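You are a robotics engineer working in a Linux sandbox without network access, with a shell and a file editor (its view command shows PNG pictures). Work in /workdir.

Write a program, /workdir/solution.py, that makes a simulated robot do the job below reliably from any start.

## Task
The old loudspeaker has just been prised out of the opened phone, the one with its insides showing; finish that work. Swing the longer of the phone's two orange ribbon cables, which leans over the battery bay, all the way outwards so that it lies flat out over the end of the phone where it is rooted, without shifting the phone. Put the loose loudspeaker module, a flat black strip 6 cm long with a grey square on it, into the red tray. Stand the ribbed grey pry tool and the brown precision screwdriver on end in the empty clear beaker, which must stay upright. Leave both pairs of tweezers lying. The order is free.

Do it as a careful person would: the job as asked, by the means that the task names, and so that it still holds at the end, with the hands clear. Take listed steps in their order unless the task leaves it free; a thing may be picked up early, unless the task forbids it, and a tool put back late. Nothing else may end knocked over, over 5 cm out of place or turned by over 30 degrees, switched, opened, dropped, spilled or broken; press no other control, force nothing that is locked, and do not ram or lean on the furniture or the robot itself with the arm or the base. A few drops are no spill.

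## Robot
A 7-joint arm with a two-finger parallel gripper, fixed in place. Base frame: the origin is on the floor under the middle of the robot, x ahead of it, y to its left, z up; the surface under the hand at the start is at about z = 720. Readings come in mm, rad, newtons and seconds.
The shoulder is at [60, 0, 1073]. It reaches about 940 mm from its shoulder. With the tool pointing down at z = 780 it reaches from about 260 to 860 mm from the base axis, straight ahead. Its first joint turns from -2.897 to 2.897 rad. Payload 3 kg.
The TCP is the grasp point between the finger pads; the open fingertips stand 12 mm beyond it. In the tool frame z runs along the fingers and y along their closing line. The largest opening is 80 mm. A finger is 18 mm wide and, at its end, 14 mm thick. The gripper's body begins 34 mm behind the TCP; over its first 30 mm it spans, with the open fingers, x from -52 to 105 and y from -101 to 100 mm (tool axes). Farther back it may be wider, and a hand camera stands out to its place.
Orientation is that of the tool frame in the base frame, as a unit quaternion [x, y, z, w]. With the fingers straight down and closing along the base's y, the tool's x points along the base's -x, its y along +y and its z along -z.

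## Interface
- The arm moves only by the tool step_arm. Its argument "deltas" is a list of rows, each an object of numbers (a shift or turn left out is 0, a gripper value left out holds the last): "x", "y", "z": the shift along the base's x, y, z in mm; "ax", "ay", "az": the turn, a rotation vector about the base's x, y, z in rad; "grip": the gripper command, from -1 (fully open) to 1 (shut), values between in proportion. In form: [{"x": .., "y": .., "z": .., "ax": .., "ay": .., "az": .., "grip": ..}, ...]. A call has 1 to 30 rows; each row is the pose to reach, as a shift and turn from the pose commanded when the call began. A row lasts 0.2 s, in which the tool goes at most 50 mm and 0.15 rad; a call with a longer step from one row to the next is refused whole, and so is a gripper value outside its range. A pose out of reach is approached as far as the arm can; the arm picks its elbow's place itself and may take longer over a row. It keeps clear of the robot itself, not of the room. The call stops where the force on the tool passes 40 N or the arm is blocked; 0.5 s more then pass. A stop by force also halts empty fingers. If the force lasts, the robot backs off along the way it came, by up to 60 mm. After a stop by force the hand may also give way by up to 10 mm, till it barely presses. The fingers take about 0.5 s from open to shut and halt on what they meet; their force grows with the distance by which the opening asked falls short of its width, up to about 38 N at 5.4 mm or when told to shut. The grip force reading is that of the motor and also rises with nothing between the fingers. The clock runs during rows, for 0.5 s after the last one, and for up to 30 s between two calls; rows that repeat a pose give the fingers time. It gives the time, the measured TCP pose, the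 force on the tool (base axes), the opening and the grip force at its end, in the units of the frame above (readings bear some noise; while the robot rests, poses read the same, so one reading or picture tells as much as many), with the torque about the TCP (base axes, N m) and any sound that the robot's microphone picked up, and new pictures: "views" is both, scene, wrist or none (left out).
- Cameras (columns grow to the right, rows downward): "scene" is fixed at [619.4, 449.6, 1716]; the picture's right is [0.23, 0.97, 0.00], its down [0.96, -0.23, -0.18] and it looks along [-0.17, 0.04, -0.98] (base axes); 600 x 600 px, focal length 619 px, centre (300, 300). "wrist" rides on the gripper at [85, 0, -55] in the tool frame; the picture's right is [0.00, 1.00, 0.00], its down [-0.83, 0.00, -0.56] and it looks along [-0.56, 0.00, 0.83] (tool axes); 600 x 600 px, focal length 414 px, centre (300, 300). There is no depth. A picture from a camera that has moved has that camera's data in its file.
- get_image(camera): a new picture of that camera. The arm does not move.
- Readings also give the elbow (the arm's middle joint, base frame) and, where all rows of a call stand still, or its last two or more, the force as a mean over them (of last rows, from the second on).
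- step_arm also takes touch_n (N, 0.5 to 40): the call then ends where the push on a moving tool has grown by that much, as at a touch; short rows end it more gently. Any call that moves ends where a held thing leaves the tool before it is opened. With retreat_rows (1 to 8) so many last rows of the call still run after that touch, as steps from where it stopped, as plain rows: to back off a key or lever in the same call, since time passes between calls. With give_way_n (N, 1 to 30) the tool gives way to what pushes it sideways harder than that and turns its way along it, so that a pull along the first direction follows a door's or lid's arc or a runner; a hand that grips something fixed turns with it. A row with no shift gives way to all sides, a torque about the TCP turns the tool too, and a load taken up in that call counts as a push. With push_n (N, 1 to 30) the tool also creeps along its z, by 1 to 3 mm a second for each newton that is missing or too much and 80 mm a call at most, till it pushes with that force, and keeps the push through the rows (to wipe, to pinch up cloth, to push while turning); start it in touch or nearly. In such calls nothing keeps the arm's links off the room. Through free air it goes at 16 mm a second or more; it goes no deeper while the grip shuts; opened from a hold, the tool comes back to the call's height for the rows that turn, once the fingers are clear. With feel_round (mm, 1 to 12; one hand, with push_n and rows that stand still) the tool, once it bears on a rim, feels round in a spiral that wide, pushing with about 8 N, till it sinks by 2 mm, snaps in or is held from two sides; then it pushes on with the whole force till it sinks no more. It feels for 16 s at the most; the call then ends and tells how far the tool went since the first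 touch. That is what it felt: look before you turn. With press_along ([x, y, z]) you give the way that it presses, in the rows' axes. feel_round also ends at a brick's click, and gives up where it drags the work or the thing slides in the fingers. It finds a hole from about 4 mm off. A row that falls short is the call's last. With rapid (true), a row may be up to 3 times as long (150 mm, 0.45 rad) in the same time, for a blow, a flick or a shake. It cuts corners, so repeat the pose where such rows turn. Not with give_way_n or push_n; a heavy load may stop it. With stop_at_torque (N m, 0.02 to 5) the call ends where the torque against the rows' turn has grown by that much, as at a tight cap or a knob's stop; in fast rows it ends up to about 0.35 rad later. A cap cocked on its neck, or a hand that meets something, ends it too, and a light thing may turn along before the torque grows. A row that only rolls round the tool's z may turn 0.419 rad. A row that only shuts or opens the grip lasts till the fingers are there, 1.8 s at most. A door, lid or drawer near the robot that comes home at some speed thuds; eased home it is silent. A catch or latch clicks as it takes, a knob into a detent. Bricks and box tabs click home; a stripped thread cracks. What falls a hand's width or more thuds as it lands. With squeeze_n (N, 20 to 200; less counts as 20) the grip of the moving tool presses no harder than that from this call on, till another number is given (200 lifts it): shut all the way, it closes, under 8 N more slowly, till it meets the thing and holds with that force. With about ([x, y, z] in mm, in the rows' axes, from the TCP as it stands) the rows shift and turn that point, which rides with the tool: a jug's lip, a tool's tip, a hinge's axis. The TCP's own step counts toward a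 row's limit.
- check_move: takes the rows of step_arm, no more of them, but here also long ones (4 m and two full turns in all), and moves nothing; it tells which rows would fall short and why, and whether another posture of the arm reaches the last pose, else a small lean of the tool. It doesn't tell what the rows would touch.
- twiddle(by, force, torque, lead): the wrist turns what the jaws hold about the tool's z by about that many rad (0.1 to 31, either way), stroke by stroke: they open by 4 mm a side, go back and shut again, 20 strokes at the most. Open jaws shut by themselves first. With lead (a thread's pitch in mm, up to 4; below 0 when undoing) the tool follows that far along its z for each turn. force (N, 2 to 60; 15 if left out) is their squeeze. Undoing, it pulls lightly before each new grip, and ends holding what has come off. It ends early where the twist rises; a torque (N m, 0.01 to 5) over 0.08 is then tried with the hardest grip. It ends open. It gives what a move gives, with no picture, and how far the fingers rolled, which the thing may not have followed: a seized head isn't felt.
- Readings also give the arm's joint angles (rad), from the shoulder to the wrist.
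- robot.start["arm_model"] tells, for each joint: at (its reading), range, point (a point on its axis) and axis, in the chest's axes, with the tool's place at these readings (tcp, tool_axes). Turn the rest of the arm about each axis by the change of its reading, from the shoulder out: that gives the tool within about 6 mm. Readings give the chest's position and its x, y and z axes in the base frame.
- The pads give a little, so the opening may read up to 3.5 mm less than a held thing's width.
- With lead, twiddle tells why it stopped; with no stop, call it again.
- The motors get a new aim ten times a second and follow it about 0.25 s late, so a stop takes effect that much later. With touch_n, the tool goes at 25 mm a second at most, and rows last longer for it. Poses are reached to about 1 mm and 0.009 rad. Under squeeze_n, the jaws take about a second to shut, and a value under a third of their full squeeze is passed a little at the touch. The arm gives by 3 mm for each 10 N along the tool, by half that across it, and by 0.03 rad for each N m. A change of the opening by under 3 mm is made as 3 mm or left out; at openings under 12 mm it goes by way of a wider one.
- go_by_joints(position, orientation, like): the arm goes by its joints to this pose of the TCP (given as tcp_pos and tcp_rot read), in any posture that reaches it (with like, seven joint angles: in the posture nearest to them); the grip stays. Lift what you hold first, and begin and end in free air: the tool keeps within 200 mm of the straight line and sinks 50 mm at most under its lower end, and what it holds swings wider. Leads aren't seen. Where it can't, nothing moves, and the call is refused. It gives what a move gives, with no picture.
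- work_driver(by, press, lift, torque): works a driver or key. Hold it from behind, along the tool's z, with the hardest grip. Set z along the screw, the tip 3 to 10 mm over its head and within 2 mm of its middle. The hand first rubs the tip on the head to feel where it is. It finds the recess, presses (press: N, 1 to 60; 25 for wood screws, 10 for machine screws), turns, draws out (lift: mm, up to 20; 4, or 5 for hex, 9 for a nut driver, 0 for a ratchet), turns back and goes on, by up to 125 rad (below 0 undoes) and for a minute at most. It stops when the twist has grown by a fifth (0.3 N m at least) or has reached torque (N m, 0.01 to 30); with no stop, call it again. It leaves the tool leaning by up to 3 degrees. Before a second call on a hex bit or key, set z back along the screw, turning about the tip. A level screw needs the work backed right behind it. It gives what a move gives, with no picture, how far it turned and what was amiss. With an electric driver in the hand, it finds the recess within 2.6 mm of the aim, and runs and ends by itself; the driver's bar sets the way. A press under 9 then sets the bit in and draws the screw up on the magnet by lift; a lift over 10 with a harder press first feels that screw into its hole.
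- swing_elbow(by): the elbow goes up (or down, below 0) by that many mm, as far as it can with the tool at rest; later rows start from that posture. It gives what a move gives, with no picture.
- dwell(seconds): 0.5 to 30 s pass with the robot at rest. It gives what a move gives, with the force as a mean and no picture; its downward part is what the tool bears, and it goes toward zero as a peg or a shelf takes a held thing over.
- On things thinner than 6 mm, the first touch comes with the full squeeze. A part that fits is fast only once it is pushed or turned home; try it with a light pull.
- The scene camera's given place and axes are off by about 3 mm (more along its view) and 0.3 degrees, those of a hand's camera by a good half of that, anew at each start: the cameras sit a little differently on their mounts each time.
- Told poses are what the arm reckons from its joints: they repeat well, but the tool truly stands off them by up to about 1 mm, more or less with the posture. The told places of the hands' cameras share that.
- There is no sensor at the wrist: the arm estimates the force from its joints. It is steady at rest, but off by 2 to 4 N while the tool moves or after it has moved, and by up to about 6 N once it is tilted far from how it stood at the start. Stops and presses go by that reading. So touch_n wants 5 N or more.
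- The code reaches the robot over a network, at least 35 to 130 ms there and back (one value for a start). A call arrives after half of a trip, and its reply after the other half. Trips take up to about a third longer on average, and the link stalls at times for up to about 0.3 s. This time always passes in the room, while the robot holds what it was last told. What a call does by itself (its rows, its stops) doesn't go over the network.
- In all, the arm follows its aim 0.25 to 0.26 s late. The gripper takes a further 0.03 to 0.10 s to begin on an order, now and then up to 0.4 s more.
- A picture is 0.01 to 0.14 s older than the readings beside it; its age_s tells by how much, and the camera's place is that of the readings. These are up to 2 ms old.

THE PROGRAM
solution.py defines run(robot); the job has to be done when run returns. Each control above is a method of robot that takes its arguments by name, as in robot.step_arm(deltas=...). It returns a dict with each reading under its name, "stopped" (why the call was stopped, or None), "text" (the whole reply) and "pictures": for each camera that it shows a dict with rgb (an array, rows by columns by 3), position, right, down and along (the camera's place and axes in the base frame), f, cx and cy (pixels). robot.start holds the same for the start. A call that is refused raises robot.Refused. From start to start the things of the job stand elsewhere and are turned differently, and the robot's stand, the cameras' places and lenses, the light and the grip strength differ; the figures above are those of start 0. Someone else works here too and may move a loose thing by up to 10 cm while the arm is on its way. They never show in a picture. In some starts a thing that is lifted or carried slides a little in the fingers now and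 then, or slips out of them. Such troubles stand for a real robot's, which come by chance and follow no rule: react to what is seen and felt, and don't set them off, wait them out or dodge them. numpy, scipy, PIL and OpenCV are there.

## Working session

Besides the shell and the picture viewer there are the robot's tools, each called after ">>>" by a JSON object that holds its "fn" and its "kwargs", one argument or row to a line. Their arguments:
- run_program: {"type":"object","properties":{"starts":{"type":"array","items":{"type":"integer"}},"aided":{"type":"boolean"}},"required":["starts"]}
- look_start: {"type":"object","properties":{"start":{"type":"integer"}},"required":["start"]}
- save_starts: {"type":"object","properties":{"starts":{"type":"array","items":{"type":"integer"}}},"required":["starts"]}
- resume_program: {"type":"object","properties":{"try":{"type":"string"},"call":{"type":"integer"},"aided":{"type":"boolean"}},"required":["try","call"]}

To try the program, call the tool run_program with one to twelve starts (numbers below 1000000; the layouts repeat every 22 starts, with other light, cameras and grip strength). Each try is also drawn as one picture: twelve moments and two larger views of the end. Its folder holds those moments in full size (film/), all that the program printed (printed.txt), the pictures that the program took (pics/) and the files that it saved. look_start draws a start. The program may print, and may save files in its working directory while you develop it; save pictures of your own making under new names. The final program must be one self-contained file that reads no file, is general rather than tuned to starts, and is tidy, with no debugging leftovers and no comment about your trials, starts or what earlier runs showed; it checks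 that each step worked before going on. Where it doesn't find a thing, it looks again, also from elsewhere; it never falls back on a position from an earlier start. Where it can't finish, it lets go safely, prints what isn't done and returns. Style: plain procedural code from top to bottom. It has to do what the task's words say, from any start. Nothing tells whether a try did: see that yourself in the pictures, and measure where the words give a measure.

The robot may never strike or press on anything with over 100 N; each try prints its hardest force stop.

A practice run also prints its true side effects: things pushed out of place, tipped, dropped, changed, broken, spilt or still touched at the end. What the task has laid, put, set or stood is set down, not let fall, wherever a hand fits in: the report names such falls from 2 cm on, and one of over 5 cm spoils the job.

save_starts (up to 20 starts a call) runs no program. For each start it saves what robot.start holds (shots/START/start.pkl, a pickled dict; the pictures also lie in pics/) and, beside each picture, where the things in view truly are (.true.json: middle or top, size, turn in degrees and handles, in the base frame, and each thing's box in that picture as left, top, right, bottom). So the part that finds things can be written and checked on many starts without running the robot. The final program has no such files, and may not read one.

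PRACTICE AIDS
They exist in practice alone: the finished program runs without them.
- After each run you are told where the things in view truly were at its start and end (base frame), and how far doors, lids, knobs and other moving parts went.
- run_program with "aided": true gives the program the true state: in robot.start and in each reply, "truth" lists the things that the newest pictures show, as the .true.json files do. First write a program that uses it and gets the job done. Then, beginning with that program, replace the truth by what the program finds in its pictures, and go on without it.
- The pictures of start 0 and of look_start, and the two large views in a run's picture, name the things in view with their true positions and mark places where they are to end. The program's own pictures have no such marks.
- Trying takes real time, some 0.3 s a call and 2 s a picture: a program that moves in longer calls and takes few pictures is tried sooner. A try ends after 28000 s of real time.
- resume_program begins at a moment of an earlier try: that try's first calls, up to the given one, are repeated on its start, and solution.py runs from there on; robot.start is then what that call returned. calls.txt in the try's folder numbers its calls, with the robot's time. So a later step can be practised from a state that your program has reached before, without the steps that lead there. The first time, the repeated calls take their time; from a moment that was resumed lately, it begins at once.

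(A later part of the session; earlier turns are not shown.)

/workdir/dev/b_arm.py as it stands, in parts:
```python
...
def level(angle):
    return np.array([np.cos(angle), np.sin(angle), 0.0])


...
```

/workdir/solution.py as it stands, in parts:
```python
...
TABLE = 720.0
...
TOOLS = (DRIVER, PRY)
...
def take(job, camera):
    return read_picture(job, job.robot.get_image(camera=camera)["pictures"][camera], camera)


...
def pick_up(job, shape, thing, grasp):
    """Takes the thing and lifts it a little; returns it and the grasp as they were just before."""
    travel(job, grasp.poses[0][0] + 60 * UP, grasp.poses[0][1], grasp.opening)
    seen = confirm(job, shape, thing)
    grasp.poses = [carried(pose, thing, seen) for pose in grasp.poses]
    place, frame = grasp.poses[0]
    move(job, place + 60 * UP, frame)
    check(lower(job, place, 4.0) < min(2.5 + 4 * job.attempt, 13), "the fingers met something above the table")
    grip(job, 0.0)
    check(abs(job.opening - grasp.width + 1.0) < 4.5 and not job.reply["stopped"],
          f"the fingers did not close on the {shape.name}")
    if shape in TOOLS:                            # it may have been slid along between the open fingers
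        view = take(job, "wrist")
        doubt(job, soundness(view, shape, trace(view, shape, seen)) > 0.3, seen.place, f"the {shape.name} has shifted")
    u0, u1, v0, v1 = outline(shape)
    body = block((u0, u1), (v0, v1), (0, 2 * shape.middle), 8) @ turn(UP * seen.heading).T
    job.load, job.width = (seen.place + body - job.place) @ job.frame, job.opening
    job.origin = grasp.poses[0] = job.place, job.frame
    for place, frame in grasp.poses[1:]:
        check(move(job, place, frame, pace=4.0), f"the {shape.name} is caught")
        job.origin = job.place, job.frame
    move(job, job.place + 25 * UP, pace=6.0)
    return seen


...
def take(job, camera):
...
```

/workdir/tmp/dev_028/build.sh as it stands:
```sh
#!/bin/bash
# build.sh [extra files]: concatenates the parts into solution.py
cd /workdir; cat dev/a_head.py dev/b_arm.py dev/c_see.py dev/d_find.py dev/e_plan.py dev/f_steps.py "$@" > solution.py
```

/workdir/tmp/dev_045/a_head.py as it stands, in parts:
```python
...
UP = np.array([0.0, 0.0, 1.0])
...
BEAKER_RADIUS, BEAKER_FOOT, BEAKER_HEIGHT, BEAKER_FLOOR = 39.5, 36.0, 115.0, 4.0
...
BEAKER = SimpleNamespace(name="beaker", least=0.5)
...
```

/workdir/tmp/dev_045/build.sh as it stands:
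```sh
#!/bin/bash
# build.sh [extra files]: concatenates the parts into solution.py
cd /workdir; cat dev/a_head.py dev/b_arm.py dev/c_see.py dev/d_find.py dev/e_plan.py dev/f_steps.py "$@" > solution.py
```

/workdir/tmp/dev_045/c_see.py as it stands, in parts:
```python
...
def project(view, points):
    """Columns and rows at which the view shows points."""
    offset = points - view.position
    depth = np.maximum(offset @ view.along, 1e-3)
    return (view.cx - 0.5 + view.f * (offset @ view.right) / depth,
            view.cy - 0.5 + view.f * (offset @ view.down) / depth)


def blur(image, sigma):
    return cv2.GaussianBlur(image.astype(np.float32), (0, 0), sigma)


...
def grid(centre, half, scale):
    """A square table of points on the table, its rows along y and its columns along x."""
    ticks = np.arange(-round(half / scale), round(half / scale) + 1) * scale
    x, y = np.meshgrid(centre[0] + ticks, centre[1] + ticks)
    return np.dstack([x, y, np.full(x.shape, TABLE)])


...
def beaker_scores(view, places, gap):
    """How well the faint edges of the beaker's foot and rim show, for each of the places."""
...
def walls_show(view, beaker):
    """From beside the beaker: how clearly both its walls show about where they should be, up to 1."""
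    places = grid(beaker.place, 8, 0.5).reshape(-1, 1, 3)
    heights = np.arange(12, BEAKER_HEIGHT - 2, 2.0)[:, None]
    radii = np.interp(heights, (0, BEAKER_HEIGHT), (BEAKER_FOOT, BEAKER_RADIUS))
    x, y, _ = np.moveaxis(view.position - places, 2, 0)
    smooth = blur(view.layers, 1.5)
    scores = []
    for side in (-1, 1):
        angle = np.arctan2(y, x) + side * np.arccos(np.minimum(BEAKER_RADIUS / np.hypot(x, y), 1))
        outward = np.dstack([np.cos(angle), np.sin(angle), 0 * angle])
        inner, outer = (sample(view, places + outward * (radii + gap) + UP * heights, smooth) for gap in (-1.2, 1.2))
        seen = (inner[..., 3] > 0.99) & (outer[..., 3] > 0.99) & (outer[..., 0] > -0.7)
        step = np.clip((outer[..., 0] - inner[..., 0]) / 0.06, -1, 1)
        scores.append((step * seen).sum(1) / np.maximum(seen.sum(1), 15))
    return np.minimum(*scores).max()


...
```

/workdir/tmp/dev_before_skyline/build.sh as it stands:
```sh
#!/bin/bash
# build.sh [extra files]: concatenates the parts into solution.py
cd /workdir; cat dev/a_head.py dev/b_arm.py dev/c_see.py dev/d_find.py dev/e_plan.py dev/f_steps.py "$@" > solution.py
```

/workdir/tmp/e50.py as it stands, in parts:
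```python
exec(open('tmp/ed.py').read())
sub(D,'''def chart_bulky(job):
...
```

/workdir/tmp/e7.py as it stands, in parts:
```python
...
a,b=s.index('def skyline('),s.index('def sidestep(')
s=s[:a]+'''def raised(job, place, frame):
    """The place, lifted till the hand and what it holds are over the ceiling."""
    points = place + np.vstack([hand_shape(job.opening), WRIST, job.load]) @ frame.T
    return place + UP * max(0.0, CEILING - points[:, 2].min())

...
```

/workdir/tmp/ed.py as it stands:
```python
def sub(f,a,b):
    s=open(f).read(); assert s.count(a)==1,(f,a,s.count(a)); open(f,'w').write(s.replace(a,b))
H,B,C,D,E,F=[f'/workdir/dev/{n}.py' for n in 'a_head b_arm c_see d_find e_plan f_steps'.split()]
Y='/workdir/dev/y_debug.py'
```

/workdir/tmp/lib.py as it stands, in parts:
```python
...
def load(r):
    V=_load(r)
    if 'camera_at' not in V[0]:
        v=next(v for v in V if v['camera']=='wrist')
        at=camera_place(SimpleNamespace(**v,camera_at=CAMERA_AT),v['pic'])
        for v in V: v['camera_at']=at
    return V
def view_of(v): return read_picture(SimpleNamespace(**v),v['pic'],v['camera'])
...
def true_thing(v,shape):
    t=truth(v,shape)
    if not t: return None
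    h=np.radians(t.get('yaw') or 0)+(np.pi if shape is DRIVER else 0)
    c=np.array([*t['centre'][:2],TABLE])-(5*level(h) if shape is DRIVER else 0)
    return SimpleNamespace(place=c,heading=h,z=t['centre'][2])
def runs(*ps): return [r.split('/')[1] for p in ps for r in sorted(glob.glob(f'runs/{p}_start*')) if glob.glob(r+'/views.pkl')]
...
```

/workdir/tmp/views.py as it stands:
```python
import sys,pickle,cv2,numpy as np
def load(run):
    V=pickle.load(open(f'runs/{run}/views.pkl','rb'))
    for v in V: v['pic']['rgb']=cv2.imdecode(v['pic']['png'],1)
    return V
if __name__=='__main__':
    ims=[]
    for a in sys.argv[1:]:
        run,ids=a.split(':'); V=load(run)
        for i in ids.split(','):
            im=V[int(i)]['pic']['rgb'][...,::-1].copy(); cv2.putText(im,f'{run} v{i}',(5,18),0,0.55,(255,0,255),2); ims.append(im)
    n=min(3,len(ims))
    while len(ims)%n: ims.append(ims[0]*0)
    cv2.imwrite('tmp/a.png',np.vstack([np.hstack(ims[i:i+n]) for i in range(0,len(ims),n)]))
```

View /workdir/runs/048_start127/film.png

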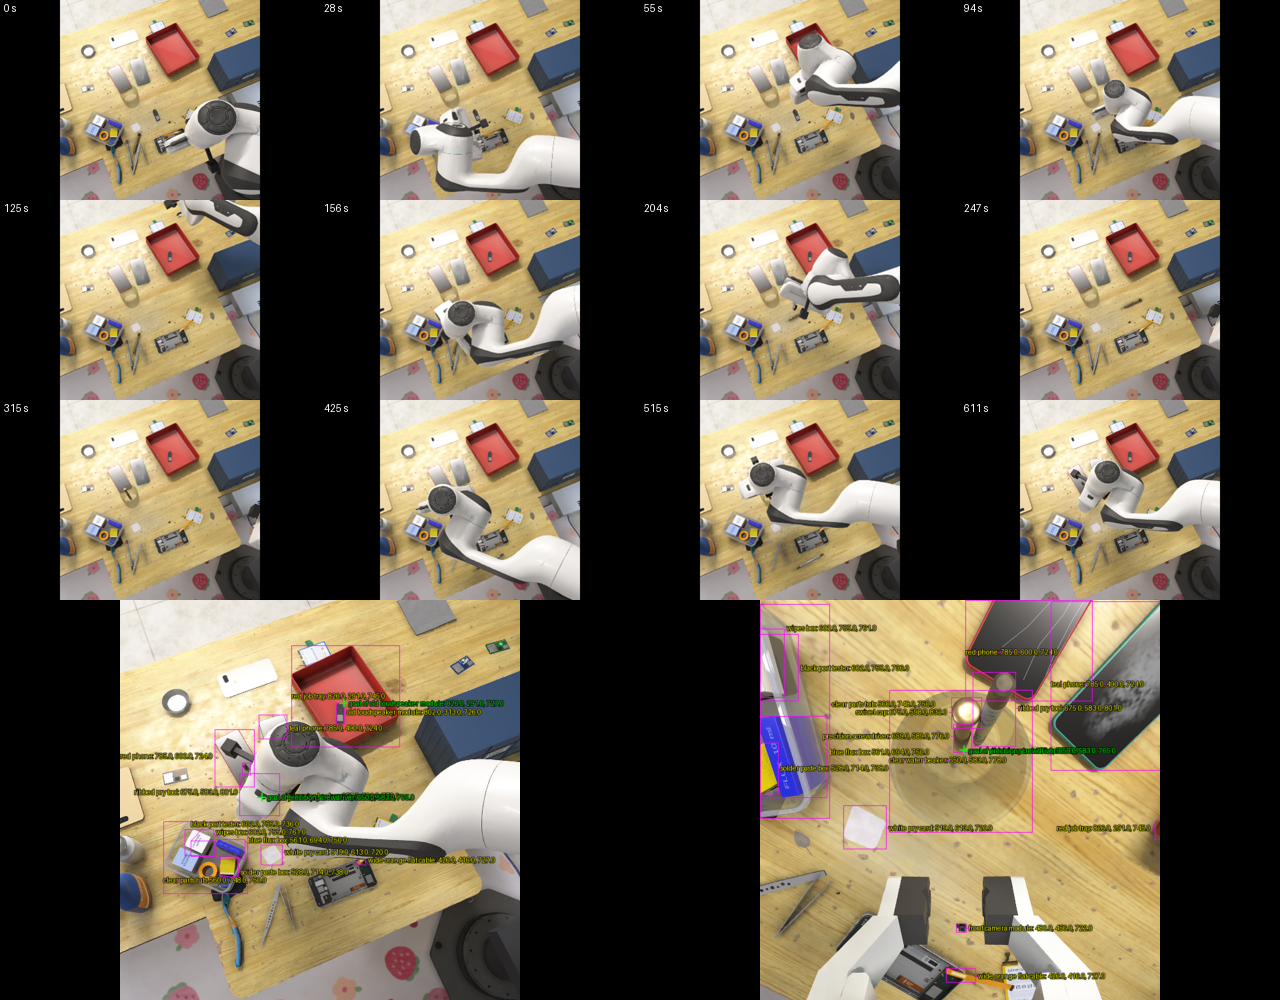

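```bash
cd /workdir; sed -n '/^  3[0-9][0-9]/,$p' runs/048_start127/log.txt | cut -c1-170 | grep -v "search red tray\|search opened" | head -90
```

```text
  300 stand_tool done cpu 71
  308     truth precision screwdriver ([660.0, 588.0, 776.0], 23.0, 73, None) [722.0, 830.0]
  308   search beaker v25 wrist 0.84 [650.5 583.1] 0 err [-0.5 -0.1]
  308   standing screwdriver v25 0.66 [-9.7 -4.8] [24.9 13.3]
  308 check_tool done cpu 72
  315   search beaker v26 scene 0.78 [650.2 584. ] 0 err [-0.2 -1. ]
  315 survey done cpu 77
  315   search pry tool v26 scene 0.73 0.24 0.19 0.13 0.11 [401.2 686.2] 531 err [0.  1.2]
  327   search pry tool v27 wrist 0.79 [399.7 686. ] 172 err [-1.5  0.8]
  327   plan 3.7 [99.  99.   5.  -5.   1.5] z [ 18   2 -98] roll -0.05 [402.5 685.1 734.5] {'opening': 19.65, 'final': 0.0}
  344   confirm pry tool v28 0.81 [-0.  -0.1] -0.002 err [-1.4  0.9]
  352   lower 0.5 touch [-0.3, 1.4, 3.1]
  353   grip 0.0 -> 7.7 38.0 [0.9, 1.18, 0.35, 1.15, -0.66, 0.83, -1.52]
  353   sound pry tool v29 0.42 err [-2.   0.4]
  356   plan 1.1 [99.  99.  31.8 24.6 12.8] z [  6 -17 -98] roll -0.05 [309.8 532.9 734.9] {'opening': 23.0}
  356   route 88 87 31 30 30 30 30 30 30 30 30 30 30 30 30
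  368   lower -0.1 touch [0.7, -0.6, -0.5]
  370   grip 20.7 -> 20.7 0.0 [0.96, 0.75, 0.19, 1.89, -0.43, 0.67, -0.2]
  374     truth ribbed pry tool ([312.0, 535.0, 724.0], 95.0, 0, None) [720.0, 729.0]
  374   search pry tool v30 wrist 0.67 [311.7 536. ] 95 err [-1.  -0.2]
  374   plan 0.7 [99.  99.  78.3 78.3  9.1] z [ -5  50 -87] roll 0.00 [316.7 481.3 734.9] {'opening': 22.0, 'final': 1.0}
  381   go_by_joints [ 0.3  0.1  0.8  2.4  0.8  0.3 -1.4] [ 1.1  0.2  0.   2.4  1.2  0.3 -1.6] [315.6 480.4 945. ] [316.7 481.3 944.9]
  390   confirm pry tool v31 0.66 [2.2 0.2] 0.001 err [-3.1 -0.5]
  397   lower 0.2 touch [-1.3, 0.1, 2.2]
  398   grip 0.0 -> 7.9 37.8 [1.04, 0.66, 0.09, 2.11, 1.91, 0.23, -2.43]
  398   sound pry tool v32 0.24 err [3.4 8.1]
  398   ! doubt the pry tool has shifted
  398   ! stand_tool the pry tool has shifted
  400   grip 22.0 -> 22.0 0.1 [1.04, 0.66, 0.09, 2.11, 1.91, 0.23, -2.43]
  401 free_hand done cpu 90
  409   search beaker v33 wrist 0.86 [651. 584.] 0 err [-1. -1.]
  409   standing pry tool v33 0.29 [15.3 19.7] [41.2 -2.8]
  413   standing pry tool v34 0.15 [20.  -4.6] [21.5 25.3]
  418   standing pry tool v35 0.16 [-0.  -9.2] [-1.8 50.3]
  426   go_by_joints [ 1.5  1.  -0.9  1.2  0.5  1.1  0.8] [ 0.9  0.8 -0.   1.2 -0.3  1.   1.2] [563.8 594.9 997.5] [563.8 594.5 997.6]
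  429   standing pry tool v36 0.35 [ 14.3 -14.7] [-42.4   5.7]
  429   ! check_tool the pry tool does not stand in the beaker
  434   search beaker v37 scene 0.78 [650.1 584. ] 0 err [-0.1 -1. ]
  434 survey done cpu 100
  434   search pry tool v37 scene 0.75 0.48 0.23 0.19 0.13 [312.1 537.1] 95 err [-2.   0.3]
  446   search pry tool v38 wrist 0.67 [311.5 536. ] 96 err [-1.1 -0.4]
  446   plan 1.1 [99.  99.  72.7 72.7 -1.5] z [ -5  50 -87] roll 0.00 [316.2 489.4 734.9] {'opening': 22.0, 'final': 1.0}
  461   confirm pry tool v39 0.65 [ 2.6 -0.5] -0.005 err [-3.7  0.1]
  468   lower 0.4 touch [-0.6, 0.2, 1.0]
  469   grip 0.0 -> 7.9 38.8 [0.32, 0.93, 0.83, 2.23, 0.88, -0.31, -1.79]
  469   sound pry tool v40 0.32 err [3.3 8.6]
  471   plan 4.2 [ 8.  99.  82.8 18.3 99. ] z [ 58  58 -56] roll 0.00 [637.2 591.  857.2] {'drop': 8.0, 'opening': 20.0}
  471   route 31 32 32 33 34 35 36 37 37 38 38 37 37 37 36 36 36 48 89 135 178 177 176 175 175
  487     truth ribbed pry tool ([642.0, 597.0, 858.0], -140.0, 85, None) [778.0, 938.0]
  487   walls v41 0.00
  487   ! doubt the beaker does not show around the tool
  487   ! stand_tool the beaker does not show around the tool
  487   route 175 175 176 146 117 120 123 126 119 76 36 36 37 37 37 37 36 36 36 35 35 34 34 33 33
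  501   lower 0.1 touch [-0.4, -0.8, 0.9]
  503   grip 20.9 -> 20.9 0.0 [0.31, 0.94, 0.85, 2.2, 0.99, -0.32, -1.9]
  504 put_back done cpu 109
  512     truth ribbed pry tool ([313.0, 535.0, 724.0], 95.0, 0, None) [720.0, 729.0]
  512   search beaker v42 wrist 0.83 [650.2 585. ] 0 err [-0.2 -2. ]
  512   standing pry tool v42 0.28 [25.1 -9.5] [29.3 30.4]
  515   standing pry tool v43 0.14 [20.  -4.6] [23.  23.1]
  521   standing pry tool v44 0.16 [-4.9 30.1] [ 0.6 34.5]
  528   standing pry tool v45 0.36 [ 25.  -19.6] [26.4 12.4]
  528   ! check_tool the pry tool does not stand in the beaker
  533   search beaker v46 scene 0.78 [650.4 584.1] 0 err [-0.4 -1.1]
  533 survey done cpu 118
  533   search pry tool v46 scene 0.75 0.49 0.24 0.19 0.13 [313.2 537.3] 95 err [-2.3  0.4]
  544   search pry tool v47 wrist 0.76 [312.4 536.5] 95 err [-1.5 -0.5]
  544   plan 2.7 [99.  99.  78.3 78.3 10.3] z [ -5  50 -87] roll 0.00 [317.4 481.8 734.9] {'opening': 22.0, 'final': 1.0}
  558   confirm pry tool v48 0.66 [ 2.8 -0.8] 0.001 err [-4.3  0.3]
  565   lower 0.2 touch [-1.6, 0.9, 1.9]
  566   grip 0.0 -> 7.9 38.1 [0.96, 0.67, 0.17, 2.09, 1.89, 0.18, -2.44]
  566   sound pry tool v49 0.24 err [2.7 7.7]
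  566   doubt yields the pry tool has shifted
  568   plan 1.0 [ 8.8 99.  93.7 37.9 99. ] z [ 58  58 -56] roll -0.01 [657.8 571.9 858.2] {'drop': 0.0, 'opening': 20.0}
  568   route 32 33 34 35 35 36 36 37 37 37 37 37 37 37 37 36 36 46 95 157 178 177 176 175 175
  584     truth ribbed pry tool ([663.0, 575.0, 850.0], -138.0, 85, None) [770.0, 930.0]
  584   walls v50 0.00
  584   doubt yields the beaker does not show around the tool
  590   lower -1.7 touch [-1.7, 2.0, 3.3]
  590   grip 20.0 -> 19.8 0.1 [0.71, 1.04, 0.07, 1.48, 0.01, -0.34, -3.22]
  592 stand_tool done cpu 126
  596     truth ribbed pry tool ([675.0, 583.0, 801.0], -146.0, 76, None) [723.0, 880.0]
  596   search beaker v51 wrist 0.81 [650.4 585.3] 0 err [-0.4 -2.3]
  596   standing pry tool v51 0.50 [  5.5 -14.7] [45.4 10.1]
  596 check_tool done cpu 127
  600   cable -0.5 v52 1.2
  600 check_cable done cpu 128
  603   search loudspeaker v53 wrist 0.93 [801.7 314.1] 337 err [ 0.7 -0.9]
  603 check_speaker done cpu 129
  607   search beaker v54 wrist 0.81 [650.2 585.3] 0 err [-0.2 -2.3]
```

```bash
cd /workdir; python3 tmp/views.py 048_start127:31,32,40,41,50,51,54,22
```

```text
(no output)
```

View /workdir/tmp/a.png

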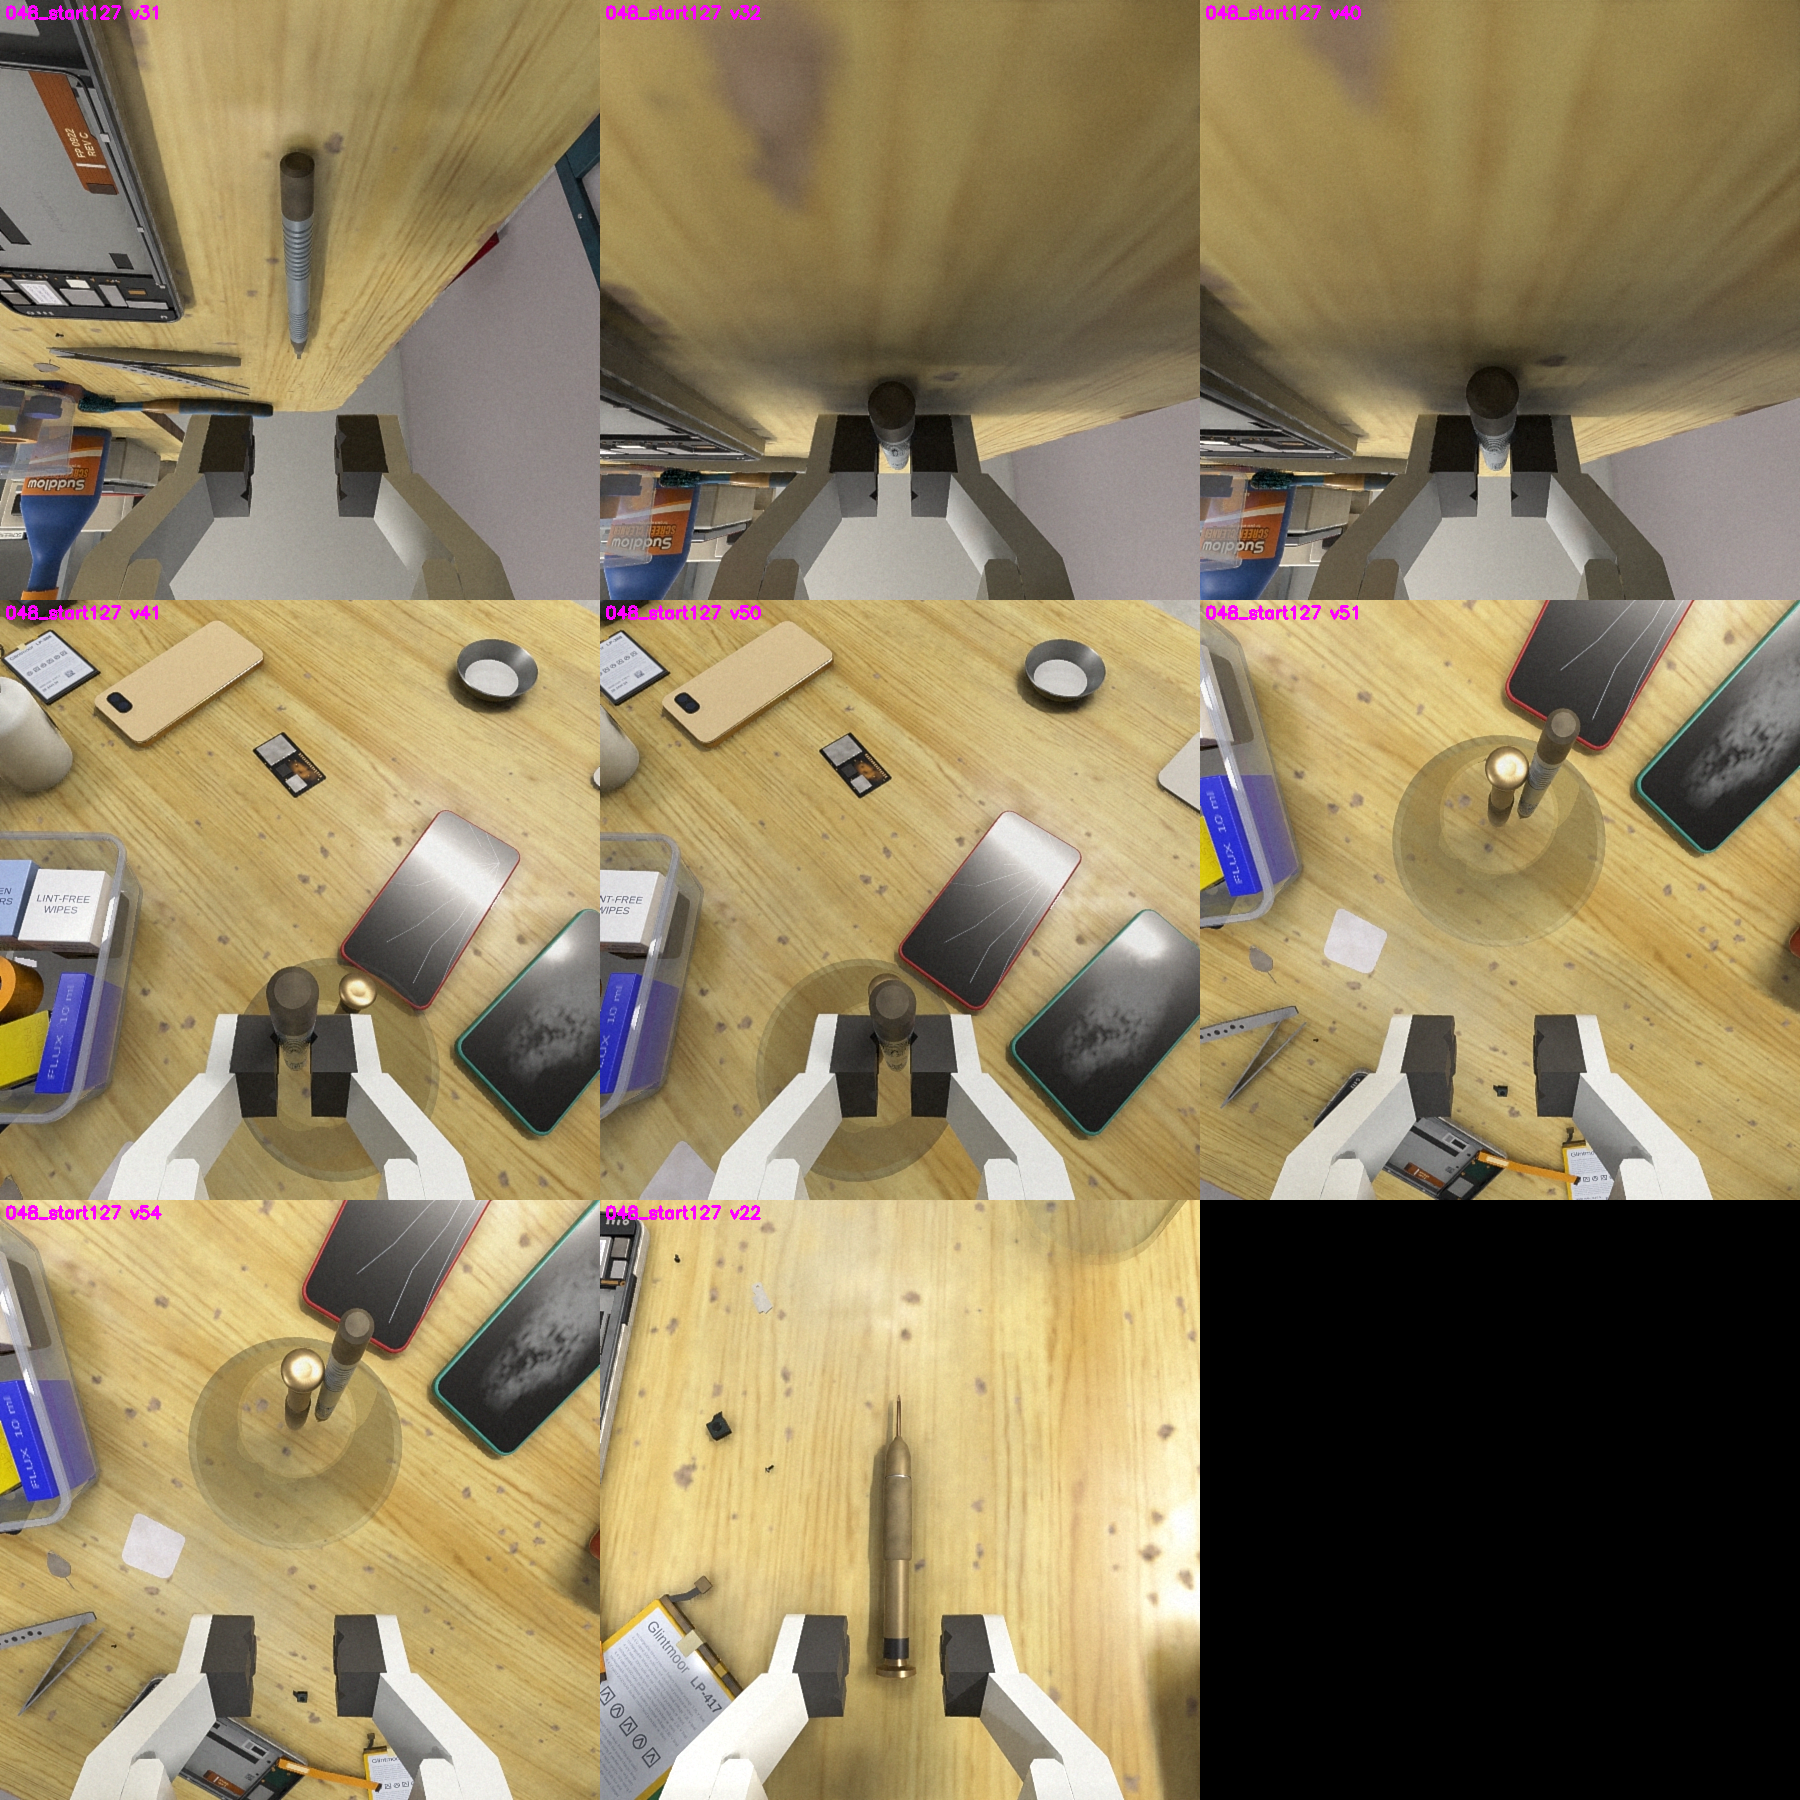

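```bash
cd /workdir; cat > tmp/rimtest.py <<'EOF'
exec(open('tmp/lib.py').read())
import re
rs=runs('048','04[0-4]','03[0-7]')
rng=np.random.default_rng(0); n=0
for r in rs:
    L=open(f'runs/{r}/log.txt').read(); ids=[int(x) for x in re.findall(r'walls v(\d+)',L)]
    if not ids: continue
    V=load(r)
    for i in ids:
        v=V[i]; t=true_thing(v,BEAKER) if v['truth'] else None
        if not t: continue
        view=view_of(v); d=np.linalg.norm((view.position-t.place)[:2])
        def rim(p): return beaker_scores(view,grid(p,8,1.0).reshape(-1,3),2.5).max()
        neg=[rim(t.place+rng.uniform(25,100)*level(a)) for a in np.arange(8)*0.785]
        print(r,i,'d %.0f'%d,'walls %.2f rim %.2f neg %.2f'%(walls_show(view,t),rim(t.place),max(neg))); n+=1
    if n>45: break
EOF
python3 tmp/rimtest.py | sort -k4 -n | awk 'NR<=12 || NR%4==0'
```

```text
048_start127 41 d 14 walls 0.00 rim 0.07 neg 0.12
048_start131 17 d 14 walls 0.96 rim 0.14 neg 0.22
048_start127 50 d 15 walls 0.00 rim 0.16 neg 0.12
030_start103 24 d 22 walls 0.42 rim 0.16 neg 0.14
041_start8 30 d 87 walls 0.86 rim 0.03 neg 0.19
044_start5 21 d 92 walls 1.00 rim 0.15 neg 0.17
048_start115 19 d 93 walls 0.87 rim 0.09 neg 0.15
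037_start108 5 d 94 walls 0.85 rim 0.19 neg 0.15
044_start13 23 d 94 walls 0.99 rim 0.11 neg 0.12
044_start4 21 d 94 walls 0.99 rim 0.15 neg 0.17
048_start134 17 d 94 walls 1.00 rim 0.27 neg 0.15
044_start13 31 d 95 walls 0.67 rim 0.12 neg 0.12
048_start135 17 d 97 walls 0.99 rim 0.13 neg 0.19
044_start5 32 d 100 walls 0.84 rim 0.06 neg 0.16
048_start131 26 d 103 walls 0.94 rim 0.14 neg 0.18
048_start126 26 d 106 walls 0.96 rim 0.17 neg 0.12
```

```bash
cd /workdir; python3 - <<'EOF'
exec(open('tmp/ed.py').read())
sub(C,'''    """From beside the beaker: how clearly both its walls show about where they should be, up to 1."""
    places = grid(beaker.place, 8, 0.5).reshape(-1, 1, 3)
    heights = np.arange(12, BEAKER_HEIGHT - 2, 2.0)[:, None]
    radii = np.interp(heights, (0, BEAKER_HEIGHT), (BEAKER_FOOT, BEAKER_RADIUS))
    x, y, _ = np.moveaxis(view.position - places, 2, 0)
    smooth = blur(view.layers, 1.5)
    scores = []
    for side in (-1, 1):
        angle = np.arctan2(y, x) + side * np.arccos(np.minimum(BEAKER_RADIUS / np.hypot(x, y), 1))
''','''    """Up to 1: how clearly the beaker's two walls, or from above the halves of its rim, show where they should be."""
    places = grid(beaker.place, 8, 0.5).reshape(-1, 1, 3)
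    x, y, _ = np.moveaxis(view.position - places, 2, 0)
    if np.hypot(x, y).min() > BEAKER_RADIUS:
        heights, around = np.arange(12, BEAKER_HEIGHT - 2, 2.0)[:, None], np.arccos(BEAKER_RADIUS / np.hypot(x, y))
    else:
        heights, around = BEAKER_HEIGHT, np.linspace(0, np.pi, 90)
    radii = np.interp(heights, (0, BEAKER_HEIGHT), (BEAKER_FOOT, BEAKER_RADIUS))
    smooth = blur(view.layers, 1.5)
    scores = []
    for side in (-1, 1):
        angle = np.arctan2(y, x) + side * around
''')
sub(C,'''        scores.append((step * seen).sum(1) / np.maximum(seen.sum(1), 15))
    return np.minimum(*scores).max()
''','''        scores.append((step * seen).sum(1) / np.maximum(seen.sum(1), 15))
    return np.minimum(*scores).max()
''')
EOF
cat > tmp/rimtest.py <<'EOF'
exec(open('tmp/lib.py').read())
rng=np.random.default_rng(0); ims=[]
for r,i in (('048_start127',41),('048_start127',50),('048_start131',17),('030_start103',24)):
    v=load(r)[i]; t=true_thing(v,BEAKER); view=view_of(v)
    neg=[walls_show(view,SimpleNamespace(place=t.place+rng.uniform(18,30)*level(a))) for a in np.arange(8)*0.785]
    print(r,i,'%.2f'%walls_show(view,t),np.array(neg))
    im=v['pic']['rgb'][...,::-1].copy(); im[view.layers[...,3]<0.5]//=2
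    ring=t.place+np.array([BEAKER_RADIUS*level(a)+UP*BEAKER_HEIGHT for a in np.arange(0,6.28,0.15)])
    for c,rr in zip(*project(view,ring)): cv2.circle(im,(int(c),int(rr)),1,(255,0,0),-1)
    ims.append(im[300:,100:500])
cv2.imwrite('tmp/a.png',np.hstack(ims))
EOF
python3 tmp/rimtest.py
```

```text
048_start127 41 0.76 [0.22 0.25 0.08 0.21 0.   0.02 0.12 0.36]
048_start127 50 0.73 [0.28 0.17 0.05 0.25 0.18 0.05 0.   0.57]
048_start131 17 1.00 [0.21 0.06 0.1  0.   0.   0.08 0.12 0.14]
030_start103 24 0.92 [0.19 0.14 0.04 0.   0.   0.16 0.24 0.18]
```

View /workdir/tmp/a.png

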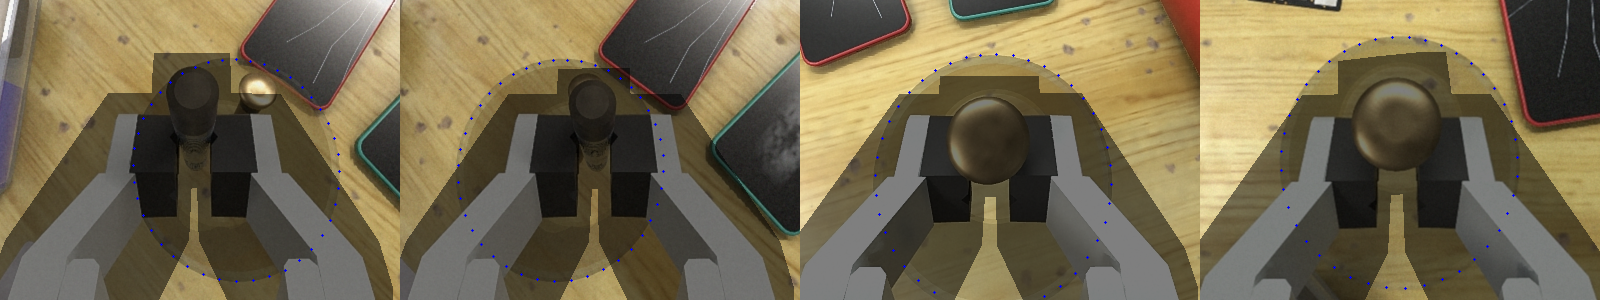

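```bash
cd /workdir; python3 - <<'EOF'
exec(open('tmp/ed.py').read())
sub(F,'''    if shape in TOOLS:                            # it may have been slid along between the open fingers
        view = take(job, "wrist")
''','''    if shape in TOOLS and (job.place + job.frame @ job.camera_at)[2] > TABLE + 35:        # unless it is seen end on
        view = take(job, "wrist")                 # it may have been slid along between the open fingers
''')
EOF
cat dev/x_drop.py; dev/build.sh; awk 'length>120' solution.py; cp solution.py tmp/solution_049.py; sed -n '/^  2[01][0-9]/p' runs/048_start127/log.txt | cut -c1-150 | head
```

```text
# ---- practice only: lets the held thing go at random moments
_follow = follow
_drop = SimpleNamespace(rng=None, left={}, rows=None, held=False)
def follow(job, poses, opening=None, **options):
    d = _drop
    if d.rng is None: d.rng = np.random.default_rng(int(job.robot.start["pictures"]["scene"]["rgb"].sum()) + DROP_SEED)
    if not job.width: d.held = False
    elif not d.held:
        d.held = True; key = round(np.ptp(job.load, axis=0).max() / 45) if False else len(job.load)
        d.left.setdefault(key, 2)
        d.rows = None
        if d.left[key] and d.rng.random() < 0.6:
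            d.left[key] -= 1; d.rows = int(d.rng.integers(8, 32))
    if job.width and d.rows is not None:
        if d.rows < len(poses) and d.rows < 25 and not options:
            k = d.rows; d.rows = None; rows = []
            for i, (place, frame) in enumerate(poses[:k + 3]):
                rows.append(dict(zip(("x", "y", "z", "ax", "ay", "az"), map(float, [*(place - job.place), *turn_between(job.frame, frame)]))))
                if i >= k: rows[-1]["grip"] = float(1 - (job.width + 8) / 40)
            note(job, job.robot.step_arm(deltas=rows))
            note(job, job.robot.step_arm(deltas=[{"grip": 1.0}] * 2))
            _say("  DROP at", job.place, job.opening)
            check(job.opening > job.width - 4, "it slipped out of the fingers")
            return _follow(job, poses[k + 3:], opening, **options)
        d.rows = max(0, d.rows - len(poses))
    return _follow(job, poses, opening, **options)
DROP_SEED = 0
  211     truth precision screwdriver ([561.0, 417.0, 726.0], -88.0, 2, None) [719.0, 734.0]
  211   ! doubt the screwdriver does not show where it was
  211   ! confirm the screwdriver does not show where it was
  211   ! stand_tool the screwdriver does not show where it was
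  213   grip 27.3 -> 27.5 0.1 [0.45, 0.74, 0.28, 1.85, 1.27, 0.51, 0.93]
  214 free_hand done cpu 54
  218   search beaker v16 wrist 0.84 [649.5 584.7] 0 err [ 0.5 -1.7]
  218   standing screwdriver v16 0.23 [-24.8  15.2] [ 3.  34.4]
```

```bash
cd /workdir; dev/build.sh dev/y_debug.py dev/x_drop.py
```

```text
(no output)
```

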